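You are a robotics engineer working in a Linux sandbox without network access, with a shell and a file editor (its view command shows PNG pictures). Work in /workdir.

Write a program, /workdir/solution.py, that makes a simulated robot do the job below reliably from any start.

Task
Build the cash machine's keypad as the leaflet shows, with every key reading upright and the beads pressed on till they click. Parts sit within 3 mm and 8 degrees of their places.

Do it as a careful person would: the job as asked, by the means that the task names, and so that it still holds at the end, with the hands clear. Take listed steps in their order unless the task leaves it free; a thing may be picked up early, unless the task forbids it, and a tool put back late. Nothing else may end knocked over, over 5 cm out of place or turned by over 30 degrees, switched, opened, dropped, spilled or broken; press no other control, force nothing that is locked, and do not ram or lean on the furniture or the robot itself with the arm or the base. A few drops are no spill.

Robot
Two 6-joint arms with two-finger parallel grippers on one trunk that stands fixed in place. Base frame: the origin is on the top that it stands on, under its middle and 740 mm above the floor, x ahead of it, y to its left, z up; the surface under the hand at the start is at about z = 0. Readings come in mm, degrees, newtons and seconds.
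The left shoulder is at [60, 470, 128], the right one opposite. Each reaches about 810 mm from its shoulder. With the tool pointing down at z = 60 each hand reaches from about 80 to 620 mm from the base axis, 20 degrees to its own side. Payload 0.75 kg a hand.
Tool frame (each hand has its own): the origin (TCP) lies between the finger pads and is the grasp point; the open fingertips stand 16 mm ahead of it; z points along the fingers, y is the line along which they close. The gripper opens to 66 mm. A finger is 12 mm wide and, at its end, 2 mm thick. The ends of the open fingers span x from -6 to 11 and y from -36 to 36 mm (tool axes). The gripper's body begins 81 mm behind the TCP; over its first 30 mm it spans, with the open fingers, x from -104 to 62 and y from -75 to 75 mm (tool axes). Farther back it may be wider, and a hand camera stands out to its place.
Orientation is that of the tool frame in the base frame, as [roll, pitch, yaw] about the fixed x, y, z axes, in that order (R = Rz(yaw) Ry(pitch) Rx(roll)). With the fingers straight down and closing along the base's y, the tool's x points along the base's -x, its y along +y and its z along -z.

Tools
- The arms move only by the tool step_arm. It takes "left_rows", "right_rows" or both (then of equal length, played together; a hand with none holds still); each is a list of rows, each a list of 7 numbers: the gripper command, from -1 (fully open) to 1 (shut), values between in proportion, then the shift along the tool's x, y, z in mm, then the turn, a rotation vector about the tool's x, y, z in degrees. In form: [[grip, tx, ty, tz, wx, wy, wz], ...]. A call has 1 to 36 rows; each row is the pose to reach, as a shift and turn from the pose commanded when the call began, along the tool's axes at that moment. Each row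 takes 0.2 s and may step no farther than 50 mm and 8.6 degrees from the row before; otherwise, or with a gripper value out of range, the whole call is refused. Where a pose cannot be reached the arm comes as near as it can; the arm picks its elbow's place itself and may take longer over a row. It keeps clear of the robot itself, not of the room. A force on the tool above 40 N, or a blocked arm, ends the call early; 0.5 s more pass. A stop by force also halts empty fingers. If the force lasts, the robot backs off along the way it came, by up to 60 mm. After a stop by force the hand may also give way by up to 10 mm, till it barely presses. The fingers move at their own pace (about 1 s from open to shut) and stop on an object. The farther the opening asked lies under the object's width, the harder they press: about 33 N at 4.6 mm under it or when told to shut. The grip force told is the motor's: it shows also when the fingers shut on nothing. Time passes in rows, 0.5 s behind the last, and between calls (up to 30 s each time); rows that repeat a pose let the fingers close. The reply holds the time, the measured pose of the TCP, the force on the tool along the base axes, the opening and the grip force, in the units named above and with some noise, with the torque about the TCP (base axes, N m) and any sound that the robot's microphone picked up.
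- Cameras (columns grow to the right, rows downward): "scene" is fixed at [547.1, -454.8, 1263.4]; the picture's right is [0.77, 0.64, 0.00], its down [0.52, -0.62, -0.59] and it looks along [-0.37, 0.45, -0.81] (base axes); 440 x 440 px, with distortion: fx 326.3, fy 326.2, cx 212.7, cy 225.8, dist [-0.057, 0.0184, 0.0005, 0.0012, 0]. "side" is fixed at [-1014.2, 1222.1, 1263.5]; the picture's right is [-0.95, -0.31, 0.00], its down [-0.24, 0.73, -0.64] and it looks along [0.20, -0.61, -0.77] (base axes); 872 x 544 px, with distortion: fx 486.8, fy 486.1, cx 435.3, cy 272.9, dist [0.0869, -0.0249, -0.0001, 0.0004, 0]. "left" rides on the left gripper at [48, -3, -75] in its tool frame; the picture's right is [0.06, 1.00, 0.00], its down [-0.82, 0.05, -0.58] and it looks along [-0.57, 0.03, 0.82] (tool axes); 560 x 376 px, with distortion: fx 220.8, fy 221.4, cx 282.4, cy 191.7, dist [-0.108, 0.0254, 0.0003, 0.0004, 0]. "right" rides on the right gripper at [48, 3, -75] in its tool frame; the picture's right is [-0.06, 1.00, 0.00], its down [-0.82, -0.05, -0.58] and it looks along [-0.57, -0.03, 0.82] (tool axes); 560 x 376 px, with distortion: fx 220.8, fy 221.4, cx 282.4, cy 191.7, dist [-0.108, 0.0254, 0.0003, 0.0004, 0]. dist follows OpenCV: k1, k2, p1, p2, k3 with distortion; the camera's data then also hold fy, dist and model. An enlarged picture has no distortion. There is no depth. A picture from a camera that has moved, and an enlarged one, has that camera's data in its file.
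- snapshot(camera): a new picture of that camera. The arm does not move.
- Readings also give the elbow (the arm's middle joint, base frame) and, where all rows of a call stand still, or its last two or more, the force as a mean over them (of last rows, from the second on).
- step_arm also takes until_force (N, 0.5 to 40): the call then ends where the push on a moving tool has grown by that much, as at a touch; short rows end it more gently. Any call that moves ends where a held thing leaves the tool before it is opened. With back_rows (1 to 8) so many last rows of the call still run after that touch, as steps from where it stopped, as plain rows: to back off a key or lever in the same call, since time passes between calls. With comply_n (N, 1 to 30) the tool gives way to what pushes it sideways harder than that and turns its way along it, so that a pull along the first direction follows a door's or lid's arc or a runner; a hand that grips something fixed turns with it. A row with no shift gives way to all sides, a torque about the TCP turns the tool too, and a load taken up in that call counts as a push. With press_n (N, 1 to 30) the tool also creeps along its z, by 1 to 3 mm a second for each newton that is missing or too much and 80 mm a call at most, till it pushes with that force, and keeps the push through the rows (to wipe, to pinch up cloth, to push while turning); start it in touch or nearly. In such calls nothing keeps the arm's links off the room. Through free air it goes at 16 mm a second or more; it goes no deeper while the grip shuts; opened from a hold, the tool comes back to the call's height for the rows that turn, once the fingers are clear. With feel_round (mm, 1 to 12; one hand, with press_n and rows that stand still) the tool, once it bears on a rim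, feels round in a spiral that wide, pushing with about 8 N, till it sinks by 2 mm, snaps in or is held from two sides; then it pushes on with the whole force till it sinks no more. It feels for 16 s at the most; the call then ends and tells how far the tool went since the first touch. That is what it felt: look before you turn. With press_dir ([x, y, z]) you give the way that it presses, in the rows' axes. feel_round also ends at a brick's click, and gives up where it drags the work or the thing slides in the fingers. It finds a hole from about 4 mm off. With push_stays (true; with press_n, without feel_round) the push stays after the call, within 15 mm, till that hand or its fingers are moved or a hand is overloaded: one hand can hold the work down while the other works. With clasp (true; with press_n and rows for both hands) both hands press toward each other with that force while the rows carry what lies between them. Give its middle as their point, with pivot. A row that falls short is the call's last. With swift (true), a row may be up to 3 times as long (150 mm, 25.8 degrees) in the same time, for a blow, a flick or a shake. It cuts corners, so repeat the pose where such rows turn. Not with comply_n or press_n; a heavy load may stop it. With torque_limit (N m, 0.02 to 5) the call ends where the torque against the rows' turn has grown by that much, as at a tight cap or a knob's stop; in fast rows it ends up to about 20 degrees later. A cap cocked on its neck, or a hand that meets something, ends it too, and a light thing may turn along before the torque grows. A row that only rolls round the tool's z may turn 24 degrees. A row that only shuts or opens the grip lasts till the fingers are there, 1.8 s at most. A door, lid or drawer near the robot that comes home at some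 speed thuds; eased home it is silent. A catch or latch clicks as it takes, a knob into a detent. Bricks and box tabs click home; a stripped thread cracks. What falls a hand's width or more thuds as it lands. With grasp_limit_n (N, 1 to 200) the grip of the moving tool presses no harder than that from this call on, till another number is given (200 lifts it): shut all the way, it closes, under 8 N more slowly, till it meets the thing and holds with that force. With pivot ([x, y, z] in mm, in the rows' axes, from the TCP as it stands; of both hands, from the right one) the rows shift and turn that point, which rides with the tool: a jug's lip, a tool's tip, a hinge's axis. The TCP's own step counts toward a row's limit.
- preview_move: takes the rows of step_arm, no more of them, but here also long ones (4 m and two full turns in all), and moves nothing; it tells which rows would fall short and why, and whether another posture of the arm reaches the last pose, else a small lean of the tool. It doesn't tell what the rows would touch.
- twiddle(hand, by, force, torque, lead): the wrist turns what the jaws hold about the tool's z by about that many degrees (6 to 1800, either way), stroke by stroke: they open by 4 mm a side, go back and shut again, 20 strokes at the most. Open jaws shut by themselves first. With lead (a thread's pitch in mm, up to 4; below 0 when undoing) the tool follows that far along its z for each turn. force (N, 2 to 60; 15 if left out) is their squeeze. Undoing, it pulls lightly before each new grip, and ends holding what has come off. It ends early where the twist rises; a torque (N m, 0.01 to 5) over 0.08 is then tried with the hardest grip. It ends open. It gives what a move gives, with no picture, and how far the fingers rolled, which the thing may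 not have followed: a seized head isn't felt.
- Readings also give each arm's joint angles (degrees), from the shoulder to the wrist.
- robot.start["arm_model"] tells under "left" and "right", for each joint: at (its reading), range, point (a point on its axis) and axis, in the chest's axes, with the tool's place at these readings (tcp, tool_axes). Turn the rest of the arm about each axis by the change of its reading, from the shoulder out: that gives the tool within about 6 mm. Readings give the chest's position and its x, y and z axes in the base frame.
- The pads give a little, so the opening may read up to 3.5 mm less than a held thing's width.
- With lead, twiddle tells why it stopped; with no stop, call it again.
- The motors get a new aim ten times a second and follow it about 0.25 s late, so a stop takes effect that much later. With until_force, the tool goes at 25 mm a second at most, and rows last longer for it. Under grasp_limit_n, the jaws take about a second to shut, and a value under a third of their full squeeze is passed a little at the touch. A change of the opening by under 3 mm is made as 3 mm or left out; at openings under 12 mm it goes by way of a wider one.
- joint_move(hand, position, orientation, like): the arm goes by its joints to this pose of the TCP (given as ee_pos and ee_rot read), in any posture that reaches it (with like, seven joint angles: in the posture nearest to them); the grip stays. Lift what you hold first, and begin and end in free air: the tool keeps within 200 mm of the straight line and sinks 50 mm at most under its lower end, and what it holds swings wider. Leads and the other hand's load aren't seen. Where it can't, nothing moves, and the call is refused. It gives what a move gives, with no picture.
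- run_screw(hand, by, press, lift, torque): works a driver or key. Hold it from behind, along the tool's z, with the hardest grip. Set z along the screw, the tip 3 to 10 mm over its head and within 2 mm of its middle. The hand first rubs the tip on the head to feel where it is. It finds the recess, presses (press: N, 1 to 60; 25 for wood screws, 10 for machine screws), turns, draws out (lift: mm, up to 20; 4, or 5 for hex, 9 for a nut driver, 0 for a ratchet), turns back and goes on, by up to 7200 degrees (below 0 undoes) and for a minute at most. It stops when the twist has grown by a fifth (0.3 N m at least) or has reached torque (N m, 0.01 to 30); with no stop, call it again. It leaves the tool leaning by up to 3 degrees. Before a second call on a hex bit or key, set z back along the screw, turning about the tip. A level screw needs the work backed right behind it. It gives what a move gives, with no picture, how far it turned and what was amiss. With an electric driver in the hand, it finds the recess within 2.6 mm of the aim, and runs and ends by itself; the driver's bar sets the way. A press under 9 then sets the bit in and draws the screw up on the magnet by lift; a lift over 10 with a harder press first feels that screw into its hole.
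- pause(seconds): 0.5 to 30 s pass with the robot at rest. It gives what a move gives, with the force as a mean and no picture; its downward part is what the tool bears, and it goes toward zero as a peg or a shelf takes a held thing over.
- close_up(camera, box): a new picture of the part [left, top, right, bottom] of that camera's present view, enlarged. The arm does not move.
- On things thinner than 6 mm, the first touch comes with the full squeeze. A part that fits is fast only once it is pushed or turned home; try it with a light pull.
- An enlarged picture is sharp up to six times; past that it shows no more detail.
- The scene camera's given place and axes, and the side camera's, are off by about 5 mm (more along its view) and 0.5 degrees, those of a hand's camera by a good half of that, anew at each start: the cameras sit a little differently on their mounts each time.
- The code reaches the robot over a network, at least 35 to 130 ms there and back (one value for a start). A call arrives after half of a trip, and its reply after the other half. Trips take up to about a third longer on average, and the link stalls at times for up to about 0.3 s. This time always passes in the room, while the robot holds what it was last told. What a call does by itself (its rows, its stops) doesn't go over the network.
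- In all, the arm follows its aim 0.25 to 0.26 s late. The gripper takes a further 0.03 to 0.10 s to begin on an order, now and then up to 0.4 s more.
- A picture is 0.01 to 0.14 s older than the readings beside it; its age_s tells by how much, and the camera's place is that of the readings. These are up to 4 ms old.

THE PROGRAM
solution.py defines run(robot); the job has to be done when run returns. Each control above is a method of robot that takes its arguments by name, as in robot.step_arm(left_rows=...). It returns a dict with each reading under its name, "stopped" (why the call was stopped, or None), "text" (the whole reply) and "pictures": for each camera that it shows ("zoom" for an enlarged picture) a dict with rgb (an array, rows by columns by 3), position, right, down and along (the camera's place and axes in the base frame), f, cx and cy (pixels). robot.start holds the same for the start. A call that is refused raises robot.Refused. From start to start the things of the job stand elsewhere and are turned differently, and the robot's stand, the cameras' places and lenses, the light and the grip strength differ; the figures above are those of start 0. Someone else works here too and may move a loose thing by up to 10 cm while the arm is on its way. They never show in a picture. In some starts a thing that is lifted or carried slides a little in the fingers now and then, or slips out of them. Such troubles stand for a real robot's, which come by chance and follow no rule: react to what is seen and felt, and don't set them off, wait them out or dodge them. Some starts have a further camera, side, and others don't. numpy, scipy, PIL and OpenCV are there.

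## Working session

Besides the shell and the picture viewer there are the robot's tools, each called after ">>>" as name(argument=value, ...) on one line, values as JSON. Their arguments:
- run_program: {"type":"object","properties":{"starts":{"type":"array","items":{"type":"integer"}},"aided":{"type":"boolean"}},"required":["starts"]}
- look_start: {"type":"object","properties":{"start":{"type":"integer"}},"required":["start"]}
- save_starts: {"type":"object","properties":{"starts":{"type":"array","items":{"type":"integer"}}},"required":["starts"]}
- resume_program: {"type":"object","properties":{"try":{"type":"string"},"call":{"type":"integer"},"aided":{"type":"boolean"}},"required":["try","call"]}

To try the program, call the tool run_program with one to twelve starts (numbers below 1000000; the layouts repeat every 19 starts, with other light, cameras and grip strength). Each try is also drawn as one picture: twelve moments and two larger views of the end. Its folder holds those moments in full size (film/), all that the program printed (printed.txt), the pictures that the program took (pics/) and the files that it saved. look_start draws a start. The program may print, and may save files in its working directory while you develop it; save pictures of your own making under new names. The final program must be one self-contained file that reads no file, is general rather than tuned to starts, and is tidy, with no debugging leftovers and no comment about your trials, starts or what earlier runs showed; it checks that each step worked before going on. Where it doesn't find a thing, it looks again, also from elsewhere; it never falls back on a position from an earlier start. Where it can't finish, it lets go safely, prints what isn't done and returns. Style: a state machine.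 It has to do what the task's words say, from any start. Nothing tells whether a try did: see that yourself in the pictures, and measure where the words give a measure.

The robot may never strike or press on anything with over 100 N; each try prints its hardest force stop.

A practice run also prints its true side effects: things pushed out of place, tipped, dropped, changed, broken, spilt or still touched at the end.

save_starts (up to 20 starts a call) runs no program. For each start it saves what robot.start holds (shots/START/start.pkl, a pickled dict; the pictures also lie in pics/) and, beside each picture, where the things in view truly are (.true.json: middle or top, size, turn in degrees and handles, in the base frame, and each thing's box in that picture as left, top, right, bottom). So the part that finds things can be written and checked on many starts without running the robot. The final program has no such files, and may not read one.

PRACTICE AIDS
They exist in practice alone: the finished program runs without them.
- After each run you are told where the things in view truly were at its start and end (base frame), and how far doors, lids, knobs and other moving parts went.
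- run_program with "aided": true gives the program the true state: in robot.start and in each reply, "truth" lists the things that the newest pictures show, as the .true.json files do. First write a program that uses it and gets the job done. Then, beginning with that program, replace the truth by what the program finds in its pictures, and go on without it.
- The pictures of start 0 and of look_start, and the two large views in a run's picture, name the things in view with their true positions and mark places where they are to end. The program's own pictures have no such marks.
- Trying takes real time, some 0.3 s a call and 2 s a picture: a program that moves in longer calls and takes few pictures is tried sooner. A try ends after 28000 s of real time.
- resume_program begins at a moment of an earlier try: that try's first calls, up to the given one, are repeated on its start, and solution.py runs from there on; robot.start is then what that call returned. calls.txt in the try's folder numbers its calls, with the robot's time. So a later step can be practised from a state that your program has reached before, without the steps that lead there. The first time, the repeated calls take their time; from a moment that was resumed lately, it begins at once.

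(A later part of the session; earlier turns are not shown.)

```bash
cd /workdir; ls runs/019_start3 runs/019_start3/film | head -40; cat src/f_parts.py
```

```text
runs/019_start3:
calls.txt
ck
dbg
film
film.png
log.txt
pics
printed.txt
solution.py

runs/019_start3/film:
00_0s.png
01_38s.png
02_99s.png
03_143s.png
04_207s.png
05_320s.png
06_443s.png
07_675s.png
08_795s.png
09_930s.png
10_1152s.png
11_1330s.png

# ---------------------------------------------------------------- the kit (as drawn in the leaflet)

HALF = {"key": (13, 13, 10.5), "cancel": (20, 15, 10.5), "confirm": (26, 15, 10.5), "switch": (10, 10, 6),
        "stick": (15, 9, 7.5), "bead": (8.5, 8.5, 7.5), "frame": (76, 102, 3)}
HALF = {kind: np.array(half, float) for kind, half in HALF.items()}
CORNERS = np.array(list(itertools.product((-1, 1), repeat=3)), float)
TONGUE_MIDDLE, TONGUE_HALF = np.array([-33.5, 0, 8.5]), np.array([48.5, 9, 1])
BASE_TOP = 32.0
FRAME_RACK, FRAME_THICKNESS = 20.0, 6.0
POCKET_MIDDLE, POCKET_HALF = np.array([0, -55.0, 0]), np.array([57.8, 26.9])
POCKET_DEPTH, RECESS_DEPTH = 15.0, 3.0
PEGS = np.array([(62.0, 91, 0), (-62, 91, 0), (0, -92, 0)])
PEG_HEIGHT = 17.0
PLAY = 0.6
KEY_PITCH = 38.0
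KEY_SEATS = {str(n + 1): np.array([KEY_PITCH * (1 - n // 3), 66 - KEY_PITCH * (n % 3), 0]) for n in range(9)}
KEY_SEATS.update(confirm=np.array([-25.0, -56, 0]), cancel=np.array([31.0, -56, 0]))
RECESSES = {"switch": np.array([-32.0, -56, -POCKET_DEPTH]), "stick": np.array([32.0, -56, -POCKET_DEPTH])}
ORDER = ["switch", "stick", "frame", "bead 1", "bead 2", "bead 3", *KEY_SEATS]


def kind_of(name):
    return "key" if name.isdigit() else name.split()[0]


def seat_of(name):
    """Pose of a seated part in the base's frame."""
    kind = kind_of(name)
    if kind == "bead":
        floor = PEGS[int(name[-1]) - 1] + Z * FRAME_THICKNESS
    elif name in RECESSES:
        floor = RECESSES[name] - Z * RECESS_DEPTH
    else:
        floor = KEY_SEATS.get(name, 0 * Z)
    return pose(floor + Z * HALF[kind][2])


def ring(radius, height, count=12):
    return circle(Z * height, radius, LINE, count).points


def rounded(half, radius, height):
    """A level rectangle with rounded corners."""
    return np.array([(*(corner[:2] * (half[:2] - radius + radius * np.array([math.cos(t), math.sin(t)]))), height)
                     for corner in CORNERS[::2] for t in np.radians([0, 45, 90])])


def block(half, radius, chamfer, rise):
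    """A block with rounded corners whose lower edges are taken off."""
    return np.concatenate([rounded(half, radius, half[2]), rounded(half, radius, rise - half[2]),
                           rounded(half - chamfer, max(radius - chamfer, 0.1), -half[2])])


SOLIDS = {kind: [block(HALF[kind], 3.0, 0.8, 2.5)] for kind in ("key", "cancel", "confirm")}
SOLIDS["frame"] = [block(HALF["frame"], 3.0, 0.0, 1.0)]
SOLIDS["switch"] = [block(HALF["switch"], 0.8, 0.7, 0.8), np.r_[ring(6, 6), ring(6, 9)]]
SOLIDS["stick"] = [CORNERS * HALF["stick"], TONGUE_MIDDLE + np.concatenate(
    [rounded(TONGUE_HALF, radius, height)[part] for radius, part in ((8.9, np.s_[:6]), (0.1, np.s_[6:])) for height in (-1, 1)])]
SOLIDS["bead"] = [np.concatenate([ring(r, sign * z, 20) for r, z in ((8.5, 4.8), (6.1, 7.5)) for sign in (-1, 1)])]
BASE_SOLID = CORNERS * (76, 102, 12) - Z * 12


@dataclass(eq=False)
class Part:
    """A piece of the kit. Its pose is that of the middle of its block, with z up and x ahead when it is seated."""
    kind: str
    pose: np.ndarray
    name: str = None
    seated: bool = False

    @property
    def place(self):
        return self.pose[:3, 3]

    def solids(self, frame=None):
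        return [apply(self.pose if frame is None else frame, solid) for solid in SOLIDS[self.kind]]


def base_edges(view=None, frame=None):
    return rectangle(0 * Z, (76, 102), FALL, 10, 3) + rectangle(POCKET_MIDDLE, POCKET_HALF, RISE, 3)


def frame_edges(view=None, frame=None):
    edges = rectangle(3 * Z, HALF["frame"][:2], FALL, 10, 3)
    for name, seat in KEY_SEATS.items():
        edges += rectangle(seat + 3 * Z, HALF[kind_of(name)][:2] + PLAY, RISE, 4, 3)
    return edges
```

```bash
cd /workdir; for s in 2 6 8 13 14 5; do echo "--- $s"; awk '/== PICK bead 3/,/== CHOOSE bead 3/' runs/019_start$s/log.txt | grep -vE "err|glance|refit|plate|settled|miss|TEXT" | cut -c1-170 | head -22; grep "move bead 3" runs/019_start$s/log.txt; done
```

```text
--- 2
== PICK bead 3 call 451 t 713 cpu 85
      pic 88 call 457
   at grasp [0.1 0.1 -0.1 0.1 0.5 -0.3]
   shut 16.00 17
      pic 89 call 466
   in hand [-1.0 0.5 -0.1 0.3 -0.2 -0.9]
== SEAT bead 3 call 466 t 736 cpu 86
      pic 90 call 470
   in hand [-1.6 4.7 -0.1 -2.4 -0.7 1.5]
      pic 91 call 470
      pic 92 call 473
   in hand [-2.3 7.0 -0.1 -2.1 -0.6 0.6]
      pic 93 call 473
      pic 94 call 477
   in hand [-2.4 7.5 -0.1 -2.1 -0.6 0.5]
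      pic 95 call 477
   down [-0.3 0.3 0.0 -0.7 -0.8 -0.6] [-1.6 -3.0 2.5]
== PRESS bead 3 call 478 t 748 cpu 87
   SOUND ['heard: snap']
   pushed 24 [-1.3 0.2 15.8] True [-0.3 -0.0 0.3 0.0 -0.3 -1.8]
== CHECK bead 3 call 485 t 758 cpu 87
      pic 96 call 487
 move bead 3 right final cost 21.47 lean 10.00 10.00 gaps 3 5 caution 1.00
--- 6
== PICK bead 3 call 357 t 520 cpu 63
      pic 71 call 362
   at grasp [0.0 0.1 0.1 -0.9 -0.8 -3.7]
   shut 14.80 17
      pic 72 call 370
   in hand [-0.3 -0.8 -0.0 -3.5 -0.1 -3.4]
== SEAT bead 3 call 370 t 539 cpu 63
      pic 73 call 374
   in hand [0.2 -1.2 -0.2 -3.2 -0.0 -3.9]
      pic 74 call 374
   down [-0.4 0.1 0.0 -0.9 -0.4 -1.5] [1.5 0.5 3.9]
== PRESS bead 3 call 379 t 554 cpu 64
   SOUND ['heard: snap']
   pushed 24 [-2.9 -4.5 15.8] True [-0.1 -0.0 0.2 -0.1 -0.6 -1.9]
== CHECK bead 3 call 386 t 563 cpu 64
      pic 75 call 388
      pic 76 call 388
CHECK bead 3 0 [-0.2 0.3 0.6 0.6 0.8 -0.6]
== CHOOSE bead 3 call 388 t 563 cpu 64
 move bead 3 right final cost 14.06 lean -10.00 10.00 gaps 7 5 caution 1.00
--- 8
== PICK bead 3 call 355 t 548 cpu 66
      pic 81 call 361
   at grasp [0.2 0.4 -0.1 -0.2 -0.1 -0.9]
   shut 15.80 17
      pic 82 call 368
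   in hand [-0.0 3.1 0.1 0.5 -0.0 -1.6]
== SEAT bead 3 call 368 t 570 cpu 67
      pic 83 call 372
   in hand [-0.5 4.0 0.1 0.1 -0.1 -1.4]
      pic 84 call 372
   down [-0.1 0.2 0.3 -1.0 -0.3 -1.6] [3.1 3.0 5.4]
== PRESS bead 3 call 377 t 583 cpu 67
   SOUND ['heard: snap']
   pushed 20 [-3.4 -4.0 15.3] True [-0.1 -0.2 0.5 -0.5 -0.3 -1.3]
== CHECK bead 3 call 383 t 591 cpu 67
      pic 85 call 385
      pic 86 call 385
CHECK bead 3 0 [2.2 1.5 0.5 0.4 0.5 -0.3]
== CHOOSE bead 3 call 385 t 591 cpu 67
 move bead 3 right final cost 21.48 lean 10.00 10.00 gaps 3 5 caution 1.00
--- 13
== PICK bead 3 call 313 t 428 cpu 56
      pic 68 call 317
   at grasp [0.1 0.2 0.2 -0.6 0.2 -0.5]
   shut 15.00 17
      pic 69 call 325
   in hand [-0.0 0.6 -0.0 -0.5 0.0 -0.9]
== STAGE bead 3 call 325 t 445 cpu 57
      pic 70 call 331
   in hand [0.0 1.0 0.2 -0.4 0.0 -1.1]
   staged [0.2 -0.2 0.0 0.5 0.6 2.2]
== CHOOSE bead 3 call 336 t 462 cpu 57
== PICK bead 3 call 336 t 462 cpu 59
      pic 71 call 340
   at grasp [-0.2 0.0 -0.1 0.3 -0.2 -0.4]
   shut 15.60 17
      pic 72 call 348
      pic 73 call 349
   in hand [-0.5 -1.2 -0.1 1.6 -0.0 -3.1]
== SEAT bead 3 call 349 t 478 cpu 59
      pic 74 call 353
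   in hand [-2.0 -1.6 -0.1 1.5 -0.3 -2.7]
      pic 75 call 353
 move bead 3 right [477.3 -99.6 17.1] cost 60.03 lean 60.00 30.00 gaps 7 7 caution 1.00
 move bead 3 right final cost 2.26 lean 0.00 0.00 gaps 7 5 caution 1.00
--- 14
== PICK bead 3 call 307 t 468 cpu 58
      pic 65 call 312
      pic 66 call 313
   at grasp [0.0 0.1 0.0 0.1 -0.7 -1.1]
   shut 14.90 17
      pic 67 call 321
      pic 68 call 322
   in hand [0.2 -1.9 -0.4 2.4 -0.2 -2.6]
== STAGE bead 3 call 322 t 496 cpu 59
      pic 69 call 327
      pic 70 call 328
   in hand [0.2 -0.7 -0.3 2.4 -0.2 -3.3]
   staged [-0.0 0.1 0.1 1.0 0.5 1.3]
== CHOOSE bead 3 call 331 t 511 cpu 60
== PICK bead 3 call 331 t 511 cpu 61
      pic 71 call 335
   at grasp [0.1 -0.1 -0.0 -0.1 -0.1 -0.1]
   shut 14.90 17
      pic 72 call 342
   in hand [0.3 -1.2 0.2 0.2 0.1 0.4]
== SEAT bead 3 call 342 t 527 cpu 62
      pic 73 call 348
 move bead 3 right [482.8 -98.4 17.1] cost 69.79 lean -60.00 30.00 gaps 7 7 caution 1.00
 move bead 3 right final cost 3.97 lean 0.00 0.00 gaps 7 5 caution 1.00
--- 5
== PICK bead 3 call 466 t 686 cpu 88
      pic 98 call 471
   at grasp [-0.2 -0.2 -0.1 0.4 -0.6 -0.2]
   shut 14.90 17
      pic 99 call 478
      pic 100 call 479
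   in hand [-0.6 3.6 -1.0 3.5 -0.3 -2.9]
== STAGE bead 3 call 479 t 708 cpu 89
      pic 101 call 485
   in hand [-0.7 4.9 -1.1 3.6 -0.3 -3.5]
   staged [-0.2 0.0 0.0 -0.1 -0.6 3.4]
== CHOOSE bead 3 call 490 t 726 cpu 89
== PICK bead 3 call 490 t 726 cpu 91
      pic 102 call 496
   at grasp [0.3 -0.0 -0.2 -0.3 0.3 1.8]
   shut 15.40 17
      pic 103 call 505
   in hand [-0.5 -0.6 0.1 0.5 -0.1 1.5]
== SEAT bead 3 call 505 t 751 cpu 92
      pic 104 call 510
   in hand [-0.8 -0.3 0.0 0.4 -0.1 1.7]
      pic 105 call 510
 move bead 3 left [427.7 -68.0 17.1] cost 60.94 lean 60.00 30.00 gaps 7 7 caution 1.00
 move bead 3 right final cost 2.00 lean 0.00 0.00 gaps 7 5 caution 1.00
```

```bash
cd /workdir; cat dev/pp.py dev/devlog.py; python3 dev/pp.py 3 520 019_start3:81,83,87
```

```text
# python3 dev/pp.py cols width run:n,n,n run:n ...   -> v/a.png
import sys; sys.path.insert(0,'/workdir/dev')
from devlog import *
ims,names=[],[]
for a in sys.argv[3:]:
    r,ns=a.split(':')
    for n in ns.split(','): ims.append(overlay(*load(r,n))); names.append(r+' '+n)
sheet(ims,int(sys.argv[1]),int(sys.argv[2]),names=names)
import numpy as np,cv2,pickle,os,time,gzip
class D: on=False; f=None; calls=0; t=0; pic=0; n=0
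def fmt(a):
    if isinstance(a,np.ndarray): return '['+' '.join('%.1f'%v for v in a.ravel())+']'
    return '%.2f'%a if isinstance(a,(float,np.floating)) else str(a)
def log(*a):
    if D.f: print(*map(fmt,a),file=D.f,flush=True)
def show(view,kind=None,frame=None):
    if not D.f: return
    D.n+=1; os.makedirs('dbg',exist_ok=True)
    jpg=cv2.imencode('.jpg',view.rgb.astype(np.uint8)[...,::-1],[cv2.IMWRITE_JPEG_QUALITY,96,cv2.IMWRITE_JPEG_SAMPLING_FACTOR,cv2.IMWRITE_JPEG_SAMPLING_FACTOR_444])[1]
    pickle.dump((jpg,view.focal,view.centre,view.lens,view.camera,cv2.imencode('.png',view.hidden.astype(np.uint8))[1],kind,frame),open('dbg/%03d.pkl'%D.n,'wb'))
    log('      pic',D.n,'call',D.calls)
def load(run,n):
    import core
    jpg,f,c,lens,cam,hid,kind,frame=pickle.load(open('/workdir/runs/%s/dbg/%03d.pkl'%(run,int(n)),'rb'))
    v=core.View(dict(rgb=cv2.imdecode(jpg,1)[...,::-1],f=f[0],fy=f[1],cx=c[0]+.5,cy=c[1]+.5,dist=lens),cam); v.hidden=cv2.imdecode(hid,0)>0
    return v,kind,frame
def overlay(view,kind,frame,e=None):
    import core
    im=view.rgb.astype(np.uint8).copy()
    if kind:
        e=e or (core.base_edges if kind=='base' else core.part_edges(kind))(view,frame)
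        for u in view.project(core.apply(frame,e.points)):
            if np.abs(u).max()<3000: cv2.circle(im,(int(u[0]*16),int(u[1]*16)),16,(0,60,255),-1,cv2.LINE_AA,4)
    return im
def sheet(ims,cols,width,out='/workdir/v/a.png',names=None):
    ims=[cv2.resize(np.ascontiguousarray(i),(width,width*i.shape[0]//i.shape[1]),interpolation=cv2.INTER_AREA) for i in ims]
    for i,n in zip(ims,names or []): cv2.putText(i,str(n),(3,12),0,0.4,(255,255,0),1,cv2.LINE_AA)
    h=max(i.shape[0] for i in ims); S=np.zeros((h*-(-len(ims)//cols),width*cols,3),np.uint8)
    for k,i in enumerate(ims): S[k//cols*h:k//cols*h+i.shape[0],k%cols*width:(k%cols+1)*width]=i
    cv2.imwrite(out,S[...,::-1])
class Wrap:
    def __init__(s,r): s.r=r; s.start=r.start; s.Refused=r.Refused
    def __getattr__(s,n):
        def f(**k):
            D.calls+=1; r=getattr(s.r,n)(**k); D.t=r.get('time',D.t)
            if r.get('stopped'): log('   STOPPED',r['stopped'])
            snd=[l for l in r['text'].split('\n') if 'sound' in l.lower() or 'heard' in l.lower()]
            if snd: log('   SOUND',snd)
            if n=='step_arm':
                odd=[l for l in r['text'].split('\n') if not l.startswith(('left','right','time','chest','heard'))]
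                if odd: log('   TEXT',odd)
            return r
        return f
    def __getstate__(s): return {'x':1}
    def __setstate__(s,d): pass
def checkpoint(job,state):
    if not D.f: return
    log('==',state.name,job.step,'call',D.calls,'t',round(D.t),'cpu',round(time.process_time()))
    os.makedirs('ck',exist_ok=True)
    with gzip.open('ck/%d.pkl'%D.calls,'wb',1) as f: pickle.dump((job,state,D.calls),f)
```

```bash
cd /workdir; python3 dev/pp.py 3 520 019_start3:81,82,83,85,86,87
```

```text
(no output)
```

View /workdir/v/a.png

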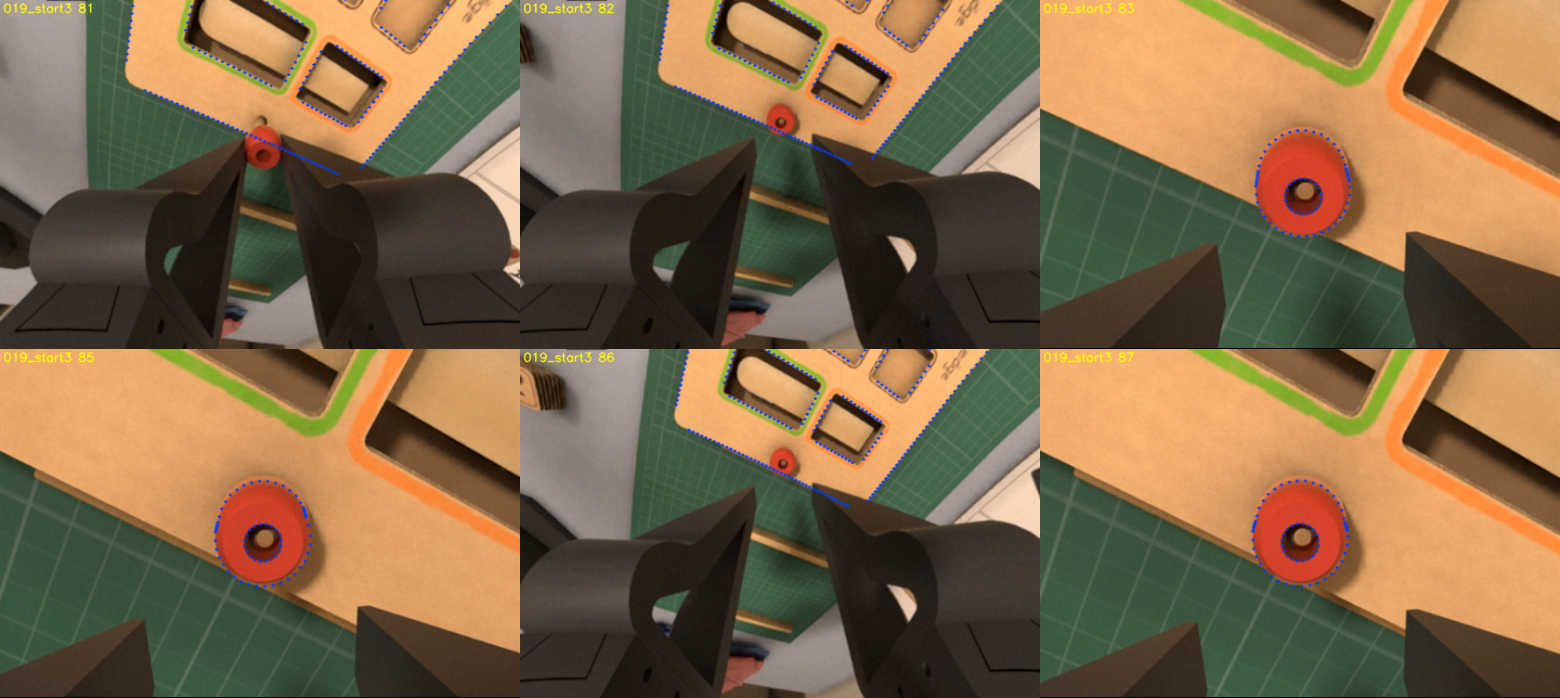

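```bash
cd /workdir; cat > dev/lg.sh <<'E'
#!/bin/sh
# lg.sh run from_call to_call [extra exclude]
awk -v a=$2 -v b=$3 '/^==/{for(i=1;i<=NF;i++) if($i=="call") c=$(i+1)} c+0>=a&&c+0<=b' /workdir/runs/$1/log.txt | grep -vE "^   err|glance|TEXT|settled${4:+|$4}" | cut -c1-190
E
chmod +x dev/lg.sh; dev/lg.sh 019_start1 0 9999 "refit|plate|pic" | cut -c1-150 | head -150
```

```text
== SURVEY None call 4 t 4 cpu 1
 identify [100.0 -160.0 10.0]
  found key 2 [99.6 -158.8 10.5] yaw -108.47 tilt 0.00
 identify [228.0 -230.0 18.0]
  found key 7 [225.5 -229.4 18.5] yaw 91.55 tilt 0.00
 identify [278.0 -392.0 18.0]
  found key 5 [276.4 -389.5 18.5] yaw 2.98 tilt 0.00
 identify [270.0 -452.0 18.0]
  found confirm confirm [253.8 -460.5 18.5] yaw 44.99 tilt 0.00
 identify [112.0 -570.0 10.0]
   shapes []
   shapes []
 identify [540.0 -280.0 10.0]
   shapes []
   shapes []
 identify [538.0 -214.0 10.0]
   shapes []
   shapes []
 identify [514.0 -194.0 10.0]
   shapes [('bead', np.float64(0.56))]
  found bead None [510.5 -194.7 8.5] yaw -14.92 tilt 90.00
 identify [456.0 -58.0 18.0]
   shapes [('bead', np.float64(0.69))]
  found bead None [452.6 -59.5 15.5] yaw 31.39 tilt 0.00
 identify [496.0 10.0 18.0]
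   shapes [('stick', np.float64(0.74))]
  found stick stick [496.3 75.3 15.5] yaw 85.83 tilt 0.01
 identify [380.0 16.0 18.0]
 identify [288.0 40.0 18.0]
  found key 3 [287.6 41.5 18.5] yaw 167.98 tilt 0.00
 identify [366.0 88.0 18.0]
   shapes []
   shapes [('switch', np.float64(0.51)), ('switch', np.float64(0.48))]
  found switch switch [363.6 88.6 14.0] yaw 23.16 tilt 0.00
 identify [384.0 114.0 18.0]
   shapes []
   shapes []
 identify [452.0 110.0 18.0]
   shapes [('bead', np.float64(0.7))]
  found bead None [452.6 108.6 15.5] yaw -80.34 tilt 0.00
 identify [490.0 152.0 18.0]
  found cancel cancel [489.7 149.6 18.5] yaw -174.03 tilt 0.00
 identify [498.0 200.0 18.0]
  found key 6 [496.6 198.6 18.5] yaw -174.75 tilt 0.00
 identify [490.0 240.0 18.0]
  found key 8 [488.6 240.6 18.5] yaw 8.40 tilt 0.00
 identify [376.0 250.0 18.0]
  found key 4 [373.3 250.6 18.5] yaw 145.04 tilt 0.00
 identify [226.0 306.0 10.0]
  found key 1 [224.7 305.6 10.5] yaw -146.73 tilt 0.00
== CHOOSE None call 156 t 248 cpu 68
== SURVEY switch call 156 t 248 cpu 68
 identify [536.0 -196.0 10.0]
   shapes []
   shapes []
 identify [538.0 -218.0 10.0]
   shapes []
   shapes []
 identify [454.0 44.0 18.0]
  found key 9 [449.8 44.3 18.5] yaw 151.36 tilt 0.00
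== CHOOSE switch call 213 t 321 cpu 77
 move switch right final cost 35.50 lean 20.00 20.00 gaps 7 4 caution 1.00
== PICK switch call 213 t 321 cpu 77
   at grasp [-0.4 -0.2 -0.0 0.7 -0.3 -0.7]
   shut 19.00 20.00
   in hand [-0.1 0.2 0.5 -0.1 -0.0 -0.7]
== SEAT switch call 225 t 343 cpu 78
   in hand [0.0 0.4 0.5 -0.2 -0.0 -0.7]
   miss [-0.4 0.5 0.2 1.0 0.1 -8.3]
   down [-0.5 0.4 0.1 -0.8 -1.5 -1.3] [-1.8 -4.8 3.3]
== CHECK switch call 239 t 364 cpu 78
CHECK switch 1 [10.3 -1.7 -0.1 0.8 1.5 1.0]
CHECK switch 2 [11.6 -0.3 0.0 0.7 1.6 1.0]
== CHOOSE switch call 250 t 380 cpu 79
 move switch right final cost 8.97 lean -10.00 1.62 gaps 5 5 caution 1.00
== PICK switch call 250 t 380 cpu 80
   at grasp [0.1 -0.1 -0.1 -0.4 0.1 0.1]
   shut 19.00 20.00
   in hand [0.4 -6.6 0.4 1.4 0.1 -0.7]
== SEAT switch call 262 t 395 cpu 80
   in hand [0.2 -6.6 0.3 1.4 0.0 -1.0]
   miss [0.0 0.3 -0.2 -0.3 -0.5 -5.5]
   down [-0.1 0.3 -0.3 -0.7 -1.0 -1.3] [-1.7 -2.6 5.1]
== CHECK switch call 271 t 406 cpu 81
CHECK switch 0 [12.0 -0.1 0.4 0.5 1.3 0.9]
CHECK switch 1 [11.1 2.0 0.5 0.3 1.2 0.9]
CHECK switch 2 [10.6 0.7 0.3 0.4 1.2 1.0]
== CHOOSE switch call 282 t 421 cpu 82
 move switch right final cost 6.57 lean 0.00 10.60 gaps 5 5 caution 1.00
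== PICK switch call 282 t 421 cpu 83
== CHOOSE switch call 286 t 426 cpu 83
 move switch right final cost 4.00 lean 0.00 0.00 gaps 5 5 caution 1.00
== PICK switch call 286 t 426 cpu 83
== CHOOSE switch call 290 t 433 cpu 84
 move switch right final cost 8.12 lean 0.00 9.67 gaps 5 5 caution 1.00
== PICK switch call 290 t 433 cpu 84
== CHOOSE switch call 294 t 439 cpu 85
 move switch right final cost 4.00 lean 0.00 0.00 gaps 5 5 caution 1.00
== PICK switch call 294 t 439 cpu 85
== CHOOSE switch call 298 t 446 cpu 86
 move switch right final cost 8.14 lean 0.00 9.65 gaps 5 5 caution 1.00
== PICK switch call 298 t 446 cpu 86
== CHOOSE switch call 302 t 452 cpu 87
 move switch right final cost 4.00 lean 0.00 0.00 gaps 5 5 caution 1.00
== PICK switch call 302 t 452 cpu 87
== CHOOSE switch call 306 t 459 cpu 88
 move switch right final cost 8.20 lean 0.00 9.84 gaps 5 5 caution 1.00
== PICK switch call 306 t 459 cpu 88
== CHOOSE switch call 310 t 465 cpu 89
 move switch right final cost 4.00 lean 0.00 0.00 gaps 5 5 caution 1.00
== PICK switch call 310 t 465 cpu 89
== CHOOSE switch call 314 t 471 cpu 90
 move switch right final cost 7.65 lean 0.00 9.62 gaps 5 5 caution 1.00
== PICK switch call 314 t 471 cpu 90
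== CHOOSE switch call 318 t 478 cpu 91
 move switch right final cost 4.00 lean 0.00 0.00 gaps 5 5 caution 1.00
== PICK switch call 318 t 478 cpu 91
== CHOOSE switch call 322 t 484 cpu 92
 move switch right final cost 8.53 lean 0.00 9.70 gaps 5 5 caution 1.00
== PICK switch call 322 t 484 cpu 92
== CHOOSE switch call 326 t 490 cpu 93
 move switch right final cost 4.00 lean 0.00 0.00 gaps 5 5 caution 1.00
== PICK switch call 326 t 490 cpu 93
== CHOOSE switch call 330 t 497 cpu 94
 move switch right final cost 8.29 lean 0.00 9.73 gaps 5 5 caution 1.00
== PICK switch call 330 t 497 cpu 94
== CHOOSE switch call 334 t 503 cpu 95
 move switch right final cost 4.00 lean 0.00 0.00 gaps 5 5 caution 1.00
== PICK switch call 334 t 503 cpu 95
== CHOOSE switch call 338 t 510 cpu 96
 move switch right final cost 7.96 lean 0.00 9.87 gaps 5 5 caution 1.00
== PICK switch call 338 t 510 cpu 96
== CHOOSE switch call 342 t 516 cpu 96
 move switch right final cost 4.00 lean 0.00 0.00 gaps 5 5 caution 1.00
== PICK switch call 342 t 516 cpu 97
== CHOOSE switch call 346 t 522 cpu 97
 move switch right final cost 8.24 lean 0.00 9.84 gaps 5 5 caution 1.00
== PICK switch call 346 t 522 cpu 98
== CHOOSE switch call 350 t 528 cpu 98
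 move switch right final cost 4.00 lean 0.00 0.00 gaps 5 5 caution 1.00
== PICK switch call 350 t 528 cpu 99
== CHOOSE switch call 354 t 535 cpu 99
UNDONE ['switch', 'stick', 'frame', 'bead 1', 'bead 2', 'bead 3', '1', '2', '3', '4', '5', '6', '7', '8', '9', 'confirm', 'cancel']
END calls 355 t 538.30 MB 240
```

```bash
cd /workdir; dev/lg.sh 019_start1 213 285 | cut -c1-170
```

```text
== CHOOSE switch call 213 t 321 cpu 77
 move switch right final cost 35.50 lean 20.00 20.00 gaps 7 4 caution 1.00
== PICK switch call 213 t 321 cpu 77
   refit switch 0.69 1.00 0.97 [-3.9 2.2 0.0 -0.4 -0.6 -2.6]
      pic 46 call 219
   at grasp [-0.4 -0.2 -0.0 0.7 -0.3 -0.7]
   shut 19.00 20.00
   refit switch 1.00 1.00 0.97 [0.2 -0.2 -0.5 0.2 0.1 -0.0]
      pic 47 call 225
   in hand [-0.1 0.2 0.5 -0.1 -0.0 -0.7]
== SEAT switch call 225 t 343 cpu 78
   plate 0.97 0.31 [0.1 0.4 0.0 0.4 -0.0 0.2]
      pic 48 call 229
   refit switch 0.96 1.00 0.96 [0.1 -0.2 0.1 -0.0 0.0 0.0]
      pic 49 call 230
   in hand [0.0 0.4 0.5 -0.2 -0.0 -0.7]
   plate 0.94 0.23 [0.0 0.0 -0.1 0.1 -0.0 0.0]
      pic 50 call 230
   miss [-0.4 0.5 0.2 1.0 0.1 -8.3]
   down [-0.5 0.4 0.1 -0.8 -1.5 -1.3] [-1.8 -4.8 3.3]
== CHECK switch call 239 t 364 cpu 78
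   plate 0.98 0.29 [0.0 -0.1 -0.1 0.0 -0.1 0.1]
      pic 51 call 241
   refit switch 0.49 1.00 1.00 [7.3 6.7 0.2 0.2 1.2 -10.4]
      pic 52 call 241
   plate 0.95 0.48 [0.1 0.0 0.0 0.1 -0.2 0.1]
      pic 53 call 245
   refit switch 0.90 1.00 0.95 [10.3 -1.7 -0.1 0.8 1.5 1.0]
      pic 54 call 245
CHECK switch 1 [10.3 -1.7 -0.1 0.8 1.5 1.0]
   plate 0.89 0.56 [-0.1 -0.1 0.0 -0.4 -0.2 0.3]
      pic 55 call 250
   refit switch 0.91 1.00 0.94 [11.6 -0.3 0.0 0.7 1.6 1.0]
      pic 56 call 250
CHECK switch 2 [11.6 -0.3 0.0 0.7 1.6 1.0]
== CHOOSE switch call 250 t 380 cpu 79
 move switch right final cost 8.97 lean -10.00 1.62 gaps 5 5 caution 1.00
== PICK switch call 250 t 380 cpu 80
   refit switch 0.91 1.00 1.00 [-1.1 0.5 0.3 -0.2 -0.6 -0.9]
      pic 57 call 254
   at grasp [0.1 -0.1 -0.1 -0.4 0.1 0.1]
   shut 19.00 20.00
   refit switch 0.92 1.00 0.88 [-6.5 0.4 -0.4 -0.1 -0.5 0.9]
      pic 58 call 262
   in hand [0.4 -6.6 0.4 1.4 0.1 -0.7]
== SEAT switch call 262 t 395 cpu 80
   refit switch 0.89 1.00 0.86 [-0.0 -0.2 0.2 0.0 0.1 0.2]
      pic 59 call 267
   in hand [0.2 -6.6 0.3 1.4 0.0 -1.0]
   plate 0.95 0.29 [0.1 -0.0 -0.0 -0.2 -0.1 0.0]
      pic 60 call 267
   miss [0.0 0.3 -0.2 -0.3 -0.5 -5.5]
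   down [-0.1 0.3 -0.3 -0.7 -1.0 -1.3] [-1.7 -2.6 5.1]
== CHECK switch call 271 t 406 cpu 81
   plate 0.89 0.35 [-0.1 -0.1 -0.1 0.1 -0.1 -0.0]
      pic 61 call 273
   refit switch 0.97 1.00 0.98 [12.0 -0.1 0.4 0.5 1.3 0.9]
      pic 62 call 273
CHECK switch 0 [12.0 -0.1 0.4 0.5 1.3 0.9]
   plate 0.94 0.52 [0.1 -0.2 -0.0 -0.1 -0.1 0.3]
      pic 63 call 278
   refit switch 0.97 1.00 0.92 [11.1 2.0 0.5 0.3 1.2 0.9]
      pic 64 call 278
CHECK switch 1 [11.1 2.0 0.5 0.3 1.2 0.9]
   plate 0.91 0.53 [0.1 0.2 -0.1 0.2 -0.3 0.1]
      pic 65 call 282
   refit switch 0.90 1.00 0.72 [10.6 0.7 0.3 0.4 1.2 1.0]
      pic 66 call 282
CHECK switch 2 [10.6 0.7 0.3 0.4 1.2 1.0]
== CHOOSE switch call 282 t 421 cpu 82
 move switch right final cost 6.57 lean 0.00 10.60 gaps 5 5 caution 1.00
== PICK switch call 282 t 421 cpu 83
   refit switch 0.83 1.00 0.92 [-7.2 -2.2 -1.0 0.2 -2.1 1.0]
      pic 67 call 286
```

```bash
cd /workdir; python3 dev/pp.py 3 520 019_start1:49,50,54,56,59,62,64,66,67
```

```text
(no output)
```

View /workdir/v/a.png

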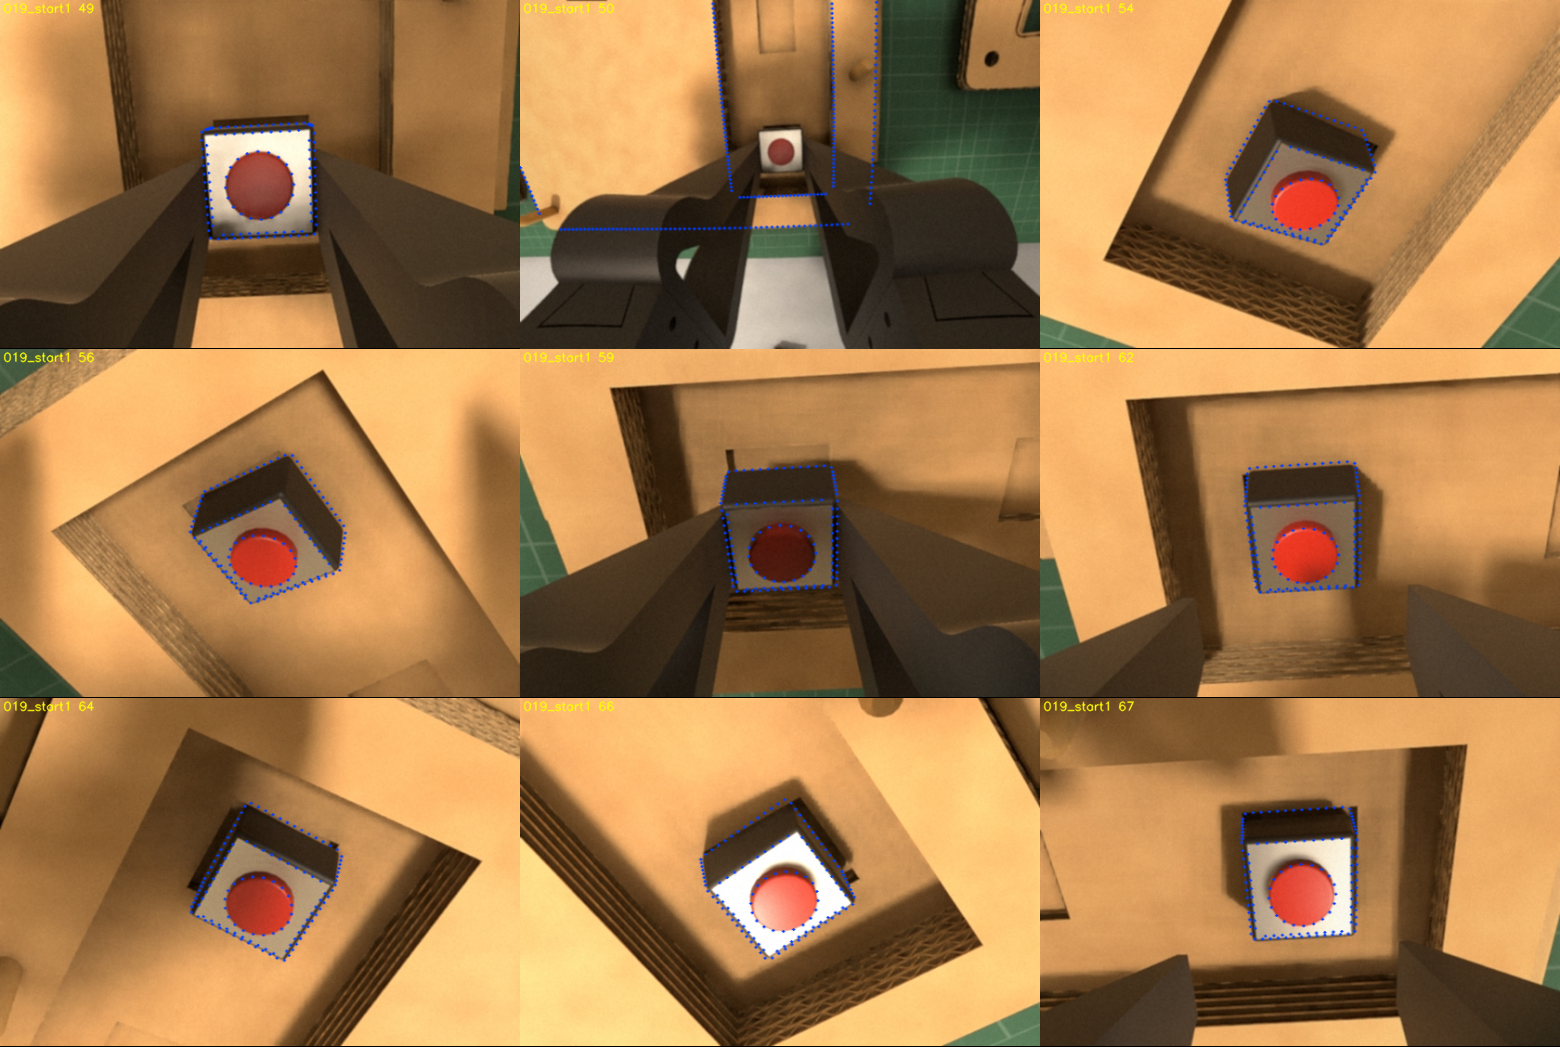

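```bash
cd /workdir; for s in 1 2 3 5 6 8 13 14 16; do echo "--- $s"; awk '/^== /{st=$2; nm=$3} /^ move/{mv=$3" "$8} (nm=="switch"||nm=="stick"||nm=="frame") && (/^   down/||/^CHECK/){print nm, mv, $0}' runs/019_start$s/log.txt | cut -c1-120; done
```

```text
--- 1
switch right 20.00    down [-0.5 0.4 0.1 -0.8 -1.5 -1.3] [-1.8 -4.8 3.3]
switch right 20.00 CHECK switch 1 [10.3 -1.7 -0.1 0.8 1.5 1.0]
switch right 20.00 CHECK switch 2 [11.6 -0.3 0.0 0.7 1.6 1.0]
switch right -10.00    down [-0.1 0.3 -0.3 -0.7 -1.0 -1.3] [-1.7 -2.6 5.1]
switch right -10.00 CHECK switch 0 [12.0 -0.1 0.4 0.5 1.3 0.9]
switch right -10.00 CHECK switch 1 [11.1 2.0 0.5 0.3 1.2 0.9]
switch right -10.00 CHECK switch 2 [10.6 0.7 0.3 0.4 1.2 1.0]
--- 2
switch left 20.00    down [0.2 0.2 0.2 -0.5 0.8 -0.3] [2.8 -7.5 1.2]
switch left 20.00 CHECK switch 0 [-5.5 4.9 -0.1 -0.7 -1.7 -5.7]
switch left 20.00 CHECK switch 1 [0.1 2.5 -0.1 0.0 -0.5 -0.6]
stick right 10.00    down [-0.1 -0.1 0.1 -0.3 -0.9 -0.2] [-2.6 -2.6 1.4]
stick right 10.00 CHECK stick 0 [-0.7 -0.4 -0.2 -0.3 0.2 -0.3]
frame right 0.00    down [0.1 0.0 0.0 0.4 0.4 -0.5] [1.5 2.8 0.2]
frame right 0.00 CHECK frame 0 [0.1 0.0 -0.1 -0.1 -0.2 0.2]
--- 3
switch right -20.00    down [-0.1 0.6 0.1 -1.2 0.2 -2.6] [-0.6 -2.0 6.6]
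switch right -20.00    down [-0.5 0.6 -0.0 -2.2 -2.6 -2.7] [-1.4 -2.8 7.3]
switch right -20.00    down [-0.5 0.5 -0.1 -1.8 -1.8 -2.7] [-0.4 1.3 7.0]
switch right -20.00    down [-0.6 0.4 -0.2 -2.3 -2.4 -2.8] [-1.2 1.2 6.6]
switch right -20.00    down [-0.5 0.4 -0.2 -0.7 -2.6 -2.7] [-0.9 -0.3 7.1]
switch right -20.00    down [-0.3 0.4 0.2 -0.6 -2.0 -2.7] [-1.9 -2.1 7.9]
switch right -20.00    down [0.1 0.2 0.1 -0.7 0.2 -0.6] [-3.3 -3.9 5.6]
switch right -20.00 CHECK switch 0 [-0.0 1.0 -0.3 0.6 -0.3 -0.5]
stick right 10.00    down [-0.1 -0.1 -0.1 -0.8 -1.0 0.5] [2.3 1.9 1.8]
stick right 10.00 CHECK stick 0 [-0.3 -0.0 0.2 0.4 0.7 0.3]
frame right 0.00    down [-0.0 0.0 -0.0 -0.5 -0.8 0.2] [0.0 0.2 0.1]
frame right 0.00 CHECK frame 0 [0.1 -0.1 0.1 0.5 0.8 0.5]
--- 5
switch right 0.00    down [-0.1 0.4 -0.1 -1.3 -1.2 -0.2] [0.2 1.1 4.8]
switch right 0.00 CHECK switch 0 [1.7 0.1 -0.2 0.6 0.6 -1.0]
stick right -20.00    down [-0.3 0.1 0.1 -0.4 -0.6 -2.0] [2.6 1.8 4.7]
stick right -20.00    down [-0.1 -0.0 0.1 -0.8 -0.7 -1.8] [3.9 3.3 6.5]
stick right -20.00    down [-0.2 0.2 0.2 -0.3 -0.7 -1.6] [0.5 -0.4 5.2]
stick right -20.00    down [-0.3 -0.1 -0.0 -0.8 -0.6 0.0] [-2.1 -2.0 0.7]
stick right -20.00 CHECK stick 0 [-1.0 0.3 -0.1 -0.1 0.4 -0.5]
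frame right 0.00    down [0.3 -0.1 0.1 -0.2 0.0 -0.2] [2.5 4.2 2.6]
frame right 0.00 CHECK frame 0 [0.2 0.0 -0.1 0.0 0.0 0.3]
--- 6
switch left 0.00    down [0.5 0.2 -0.2 -1.5 1.9 -2.9] [1.9 -4.9 4.5]
switch left 0.00    down [0.1 0.1 0.1 0.2 -0.0 -0.4] [7.0 -18.4 5.2]
switch left 0.00 CHECK switch 0 [-5.0 -0.0 -0.1 0.2 -0.7 -0.4]
switch left 0.00 CHECK switch 1 [-0.2 -0.7 -0.4 0.2 -0.0 -0.5]
stick left -20.00    down [0.1 0.5 0.2 -1.1 0.6 -1.5] [-2.2 7.4 0.4]
stick left -20.00    down [0.2 0.2 0.3 -0.4 0.7 -0.5] [3.2 -10.0 0.8]
stick left -20.00 CHECK stick 0 [-0.1 -0.3 -0.2 -0.4 -0.4 -0.5]
frame right 0.00    down [0.1 -0.1 -0.1 -0.3 0.1 -0.3] [3.6 7.3 -0.2]
frame right 0.00 CHECK frame 0 [0.1 0.0 0.1 0.5 -0.3 0.3]
--- 8
switch right 0.00    down [-0.3 0.2 -0.1 0.6 -0.7 -2.5] [2.8 2.3 10.5]
switch right 0.00    down [-0.1 0.2 0.2 -1.0 -0.6 0.4] [2.2 3.2 1.0]
switch right 0.00 CHECK switch 0 [-4.5 -0.4 -0.3 0.7 0.1 -0.7]
switch right 0.00 CHECK switch 1 [-0.1 -2.0 -0.1 0.9 0.6 -0.6]
stick right 0.00    down [-0.1 0.1 -0.2 -0.4 -0.6 0.8] [4.5 3.9 3.7]
stick right 0.00 CHECK stick 0 [-0.2 0.1 0.1 0.2 0.6 -0.5]
frame right 0.00    down [-0.1 -0.0 -0.0 0.7 0.5 -0.7] [-4.5 -5.3 -2.5]
frame right 0.00 CHECK frame 0 [0.0 0.1 0.1 -0.7 -0.3 0.2]
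--- 13
switch right -10.00    down [-0.5 0.6 0.2 -1.0 -2.2 -2.8] [3.4 5.0 7.0]
switch right -10.00    down [-0.2 0.5 0.2 -1.0 -1.4 -3.0] [-1.5 -1.7 6.0]
switch right -10.00    down [-0.7 0.5 -0.1 -1.0 -2.7 -3.2] [-2.1 -1.5 6.6]
switch right -10.00    down [-0.3 0.2 0.2 -0.8 -1.4 -0.1] [-0.7 -0.8 6.2]
switch right -10.00 CHECK switch 0 [-0.1 2.9 -0.3 0.5 0.7 -0.8]
stick right 0.00    down [-0.1 0.1 -0.1 0.7 -0.8 0.2] [-0.1 -0.9 1.3]
stick right 0.00 CHECK stick 0 [-0.4 0.2 -0.0 -0.6 0.6 -0.2]
frame right 0.00    down [0.0 0.0 -0.2 0.4 0.5 -1.5] [-0.4 -1.2 -0.1]
frame right 0.00 CHECK frame 0 [0.1 0.1 0.0 0.0 0.2 0.4]
--- 14
switch right 10.00    down [-0.4 0.2 -0.1 0.5 -0.1 0.0] [-1.4 -1.9 1.1]
switch right 10.00 CHECK switch 0 [-3.7 -7.8 1.0 0.5 -0.6 -1.8]
switch right 10.00 CHECK switch 1 [1.4 -0.4 0.1 -0.4 -0.1 -0.5]
stick right 0.00    down [-0.5 0.2 -0.1 -1.2 -2.0 -2.3] [5.1 4.6 7.5]
stick right 0.00    down [-0.5 0.3 -0.1 -1.3 -2.0 -2.7] [5.7 5.2 8.1]
stick right 0.00    down [-0.1 0.0 -0.2 -1.0 -0.6 0.5] [1.2 1.2 2.0]
stick right 0.00 CHECK stick 0 [-0.1 0.4 0.0 0.5 0.1 -0.5]
frame right 0.00    down [0.1 0.1 0.1 -0.8 -0.0 -1.4] [-1.2 -1.1 -1.4]
frame right 0.00 CHECK frame 0 [0.2 0.0 -0.1 0.7 -0.1 0.4]
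--- 16
switch right -20.00    down [0.0 0.2 0.3 -0.1 -0.2 0.4] [1.8 2.7 4.7]
switch right -20.00 CHECK switch 0 [1.3 -0.2 -0.5 0.2 0.3 -0.5]
```

```bash
cd /workdir; dev/lg.sh 019_start10 0 9999 "refit|plate|pic|shapes \[\]" | cut -c1-130 | head -80; echo; dev/lg.sh 019_start13 0 9999 "refit|plate|pic" | grep -n -E "NO MOVE|TROUBLE|move 5|found key 5|UNDONE" | cut -c1-150
```

```text
== SURVEY None call 4 t 4 cpu 1
 identify [204.0 -222.0 10.0]
  found key 5 [204.8 -220.4 14.6] yaw -4.66 tilt 23.06
 identify [240.0 -304.0 18.0]
  found confirm confirm [250.9 -316.4 18.5] yaw -38.49 tilt 0.00
 identify [286.0 -128.0 18.0]
  found key 2 [285.0 -127.2 18.5] yaw 157.79 tilt 0.00
 identify [438.0 -80.0 18.0]
   shapes [('bead', np.float64(0.55))]
  found bead None [435.8 -80.8 15.5] yaw 146.50 tilt 0.00
 identify [478.0 -28.0 18.0]
   shapes [('bead', np.float64(0.74))]
  found bead None [476.8 -28.4 15.5] yaw 72.46 tilt 0.00
 identify [510.0 -134.0 10.0]
   shapes [('bead', np.float64(0.62))]
  found bead None [507.2 -133.3 7.5] yaw 12.55 tilt 0.00
 identify [154.0 0.0 10.0]
  found key 7 [153.2 -0.0 10.5] yaw 62.37 tilt 0.00
 identify [278.0 184.0 18.0]
  found key 3 [275.9 183.7 18.5] yaw 128.32 tilt 0.00
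 identify [420.0 198.0 18.0]
   shapes [('stick', np.float64(0.69))]
  found stick stick [477.5 191.6 15.5] yaw -5.73 tilt 0.00
 identify [380.0 252.0 18.0]
 identify [308.0 294.0 18.0]
  found key 4 [308.8 293.7 18.5] yaw 114.64 tilt 0.00
 identify [316.0 382.0 18.0]
  found key 6 [314.9 379.7 18.5] yaw -170.96 tilt 0.00
 identify [372.0 426.0 18.0]
  found key 1 [369.9 425.6 18.5] yaw -94.22 tilt 0.00
 identify [262.0 416.0 18.0]
  found cancel cancel [256.9 405.5 18.5] yaw -123.32 tilt 0.00
 identify [226.0 320.0 18.0]
  found key 8 [223.9 319.7 18.5] yaw 37.33 tilt 0.00
 identify [514.0 102.0 10.0]
   shapes [('switch', np.float64(0.51))]
  found switch switch [514.4 101.8 10.0] yaw 73.41 tilt 90.00
 identify [526.0 28.0 10.0]
   shapes [('key', np.float64(0.82))]
   face 5 0.26 0.74
  found key None [522.6 28.6 13.0] yaw 82.04 tilt 90.00
== CHOOSE None call 132 t 195 cpu 36
NO MOVE switch [array([514.37936332, 101.82792031,   9.99940446])]
== SURVEY switch call 132 t 195 cpu 38
 identify [510.0 100.0 10.0]
   shapes [('switch', np.float64(0.59))]
  found switch switch [514.4 101.8 10.0] yaw 74.17 tilt 90.00
== CHOOSE switch call 175 t 259 cpu 44
NO MOVE switch [array([514.43297529, 101.83898506,   9.99957789])]
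== SURVEY switch call 175 t 259 cpu 46
 identify [512.0 102.0 10.0]
   shapes [('switch', np.float64(0.53))]
  found switch switch [514.4 101.8 10.0] yaw 73.45 tilt 90.00
== CHOOSE switch call 218 t 324 cpu 52
NO MOVE switch [array([514.43005641, 101.77004379,  10.00008972])]
== SURVEY switch call 218 t 324 cpu 54
 identify [512.0 102.0 10.0]
   shapes [('switch', np.float64(0.55))]
  found switch switch [514.3 101.7 10.0] yaw 73.89 tilt 90.00
== CHOOSE switch call 261 t 387 cpu 61
NO MOVE switch [array([514.32738073, 101.69084096,   9.9930004 ])]
== SURVEY switch call 261 t 387 cpu 62
 identify [510.0 100.0 10.0]
   shapes [('switch', np.float64(0.52))]
  found switch switch [514.4 101.9 10.0] yaw 74.15 tilt 90.00
== CHOOSE switch call 304 t 451 cpu 69
NO MOVE switch [array([514.35763067, 101.88773915,  10.00330728])]
== SURVEY switch call 304 t 451 cpu 71
 identify [512.0 102.0 10.0]
   shapes [('switch', np.float64(0.56))]
  found switch switch [514.4 101.7 10.0] yaw 73.54 tilt 90.00
== CHOOSE switch call 347 t 516 cpu 77
NO MOVE switch [array([514.41866635, 101.70312066,   9.99662274])]
== SURVEY switch call 347 t 516 cpu 79
UNDONE ['switch', 'stick', 'frame', 'bead 1', 'bead 2', 'bead 3', '1', '2', '3', '4', '5', '6', '7', '8', '9', 'confirm', 'cancel'
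END calls 348 t 523.10 MB 238

9:  found key 5 [201.1 -471.9 10.5] yaw 2.82 tilt 0.00
242:NO MOVE 5 [array([ 201.12084163, -471.88637258,   10.5064289 ])]
272:  found key 5 [201.2 -471.9 10.5] yaw 2.78 tilt 0.00
274:NO MOVE 5 [array([ 201.21913363, -471.92973075,   10.50557716])]
304:  found key 5 [201.2 -471.9 10.5] yaw 2.56 tilt 0.00
306:NO MOVE 5 [array([ 201.24317138, -471.87021955,   10.50096907])]
333:  found key 5 [201.2 -471.9 10.5] yaw 2.55 tilt 0.00
335:NO MOVE 5 [array([ 201.17054932, -471.94679768,   10.50501661])]
365:  found key 5 [201.2 -471.8 10.5] yaw 2.63 tilt 0.00
367:NO MOVE 5 [array([ 201.17387296, -471.82667451,   10.50518779])]
400:  found key 5 [201.2 -471.7 10.5] yaw 2.24 tilt 0.00
402:NO MOVE 5 [array([ 201.20344564, -471.7398126 ,   10.50621593])]
404:UNDONE ['5', '6', '7', '8', '9', 'confirm', 'cancel', 'bead 3 (no click was heard)']
```

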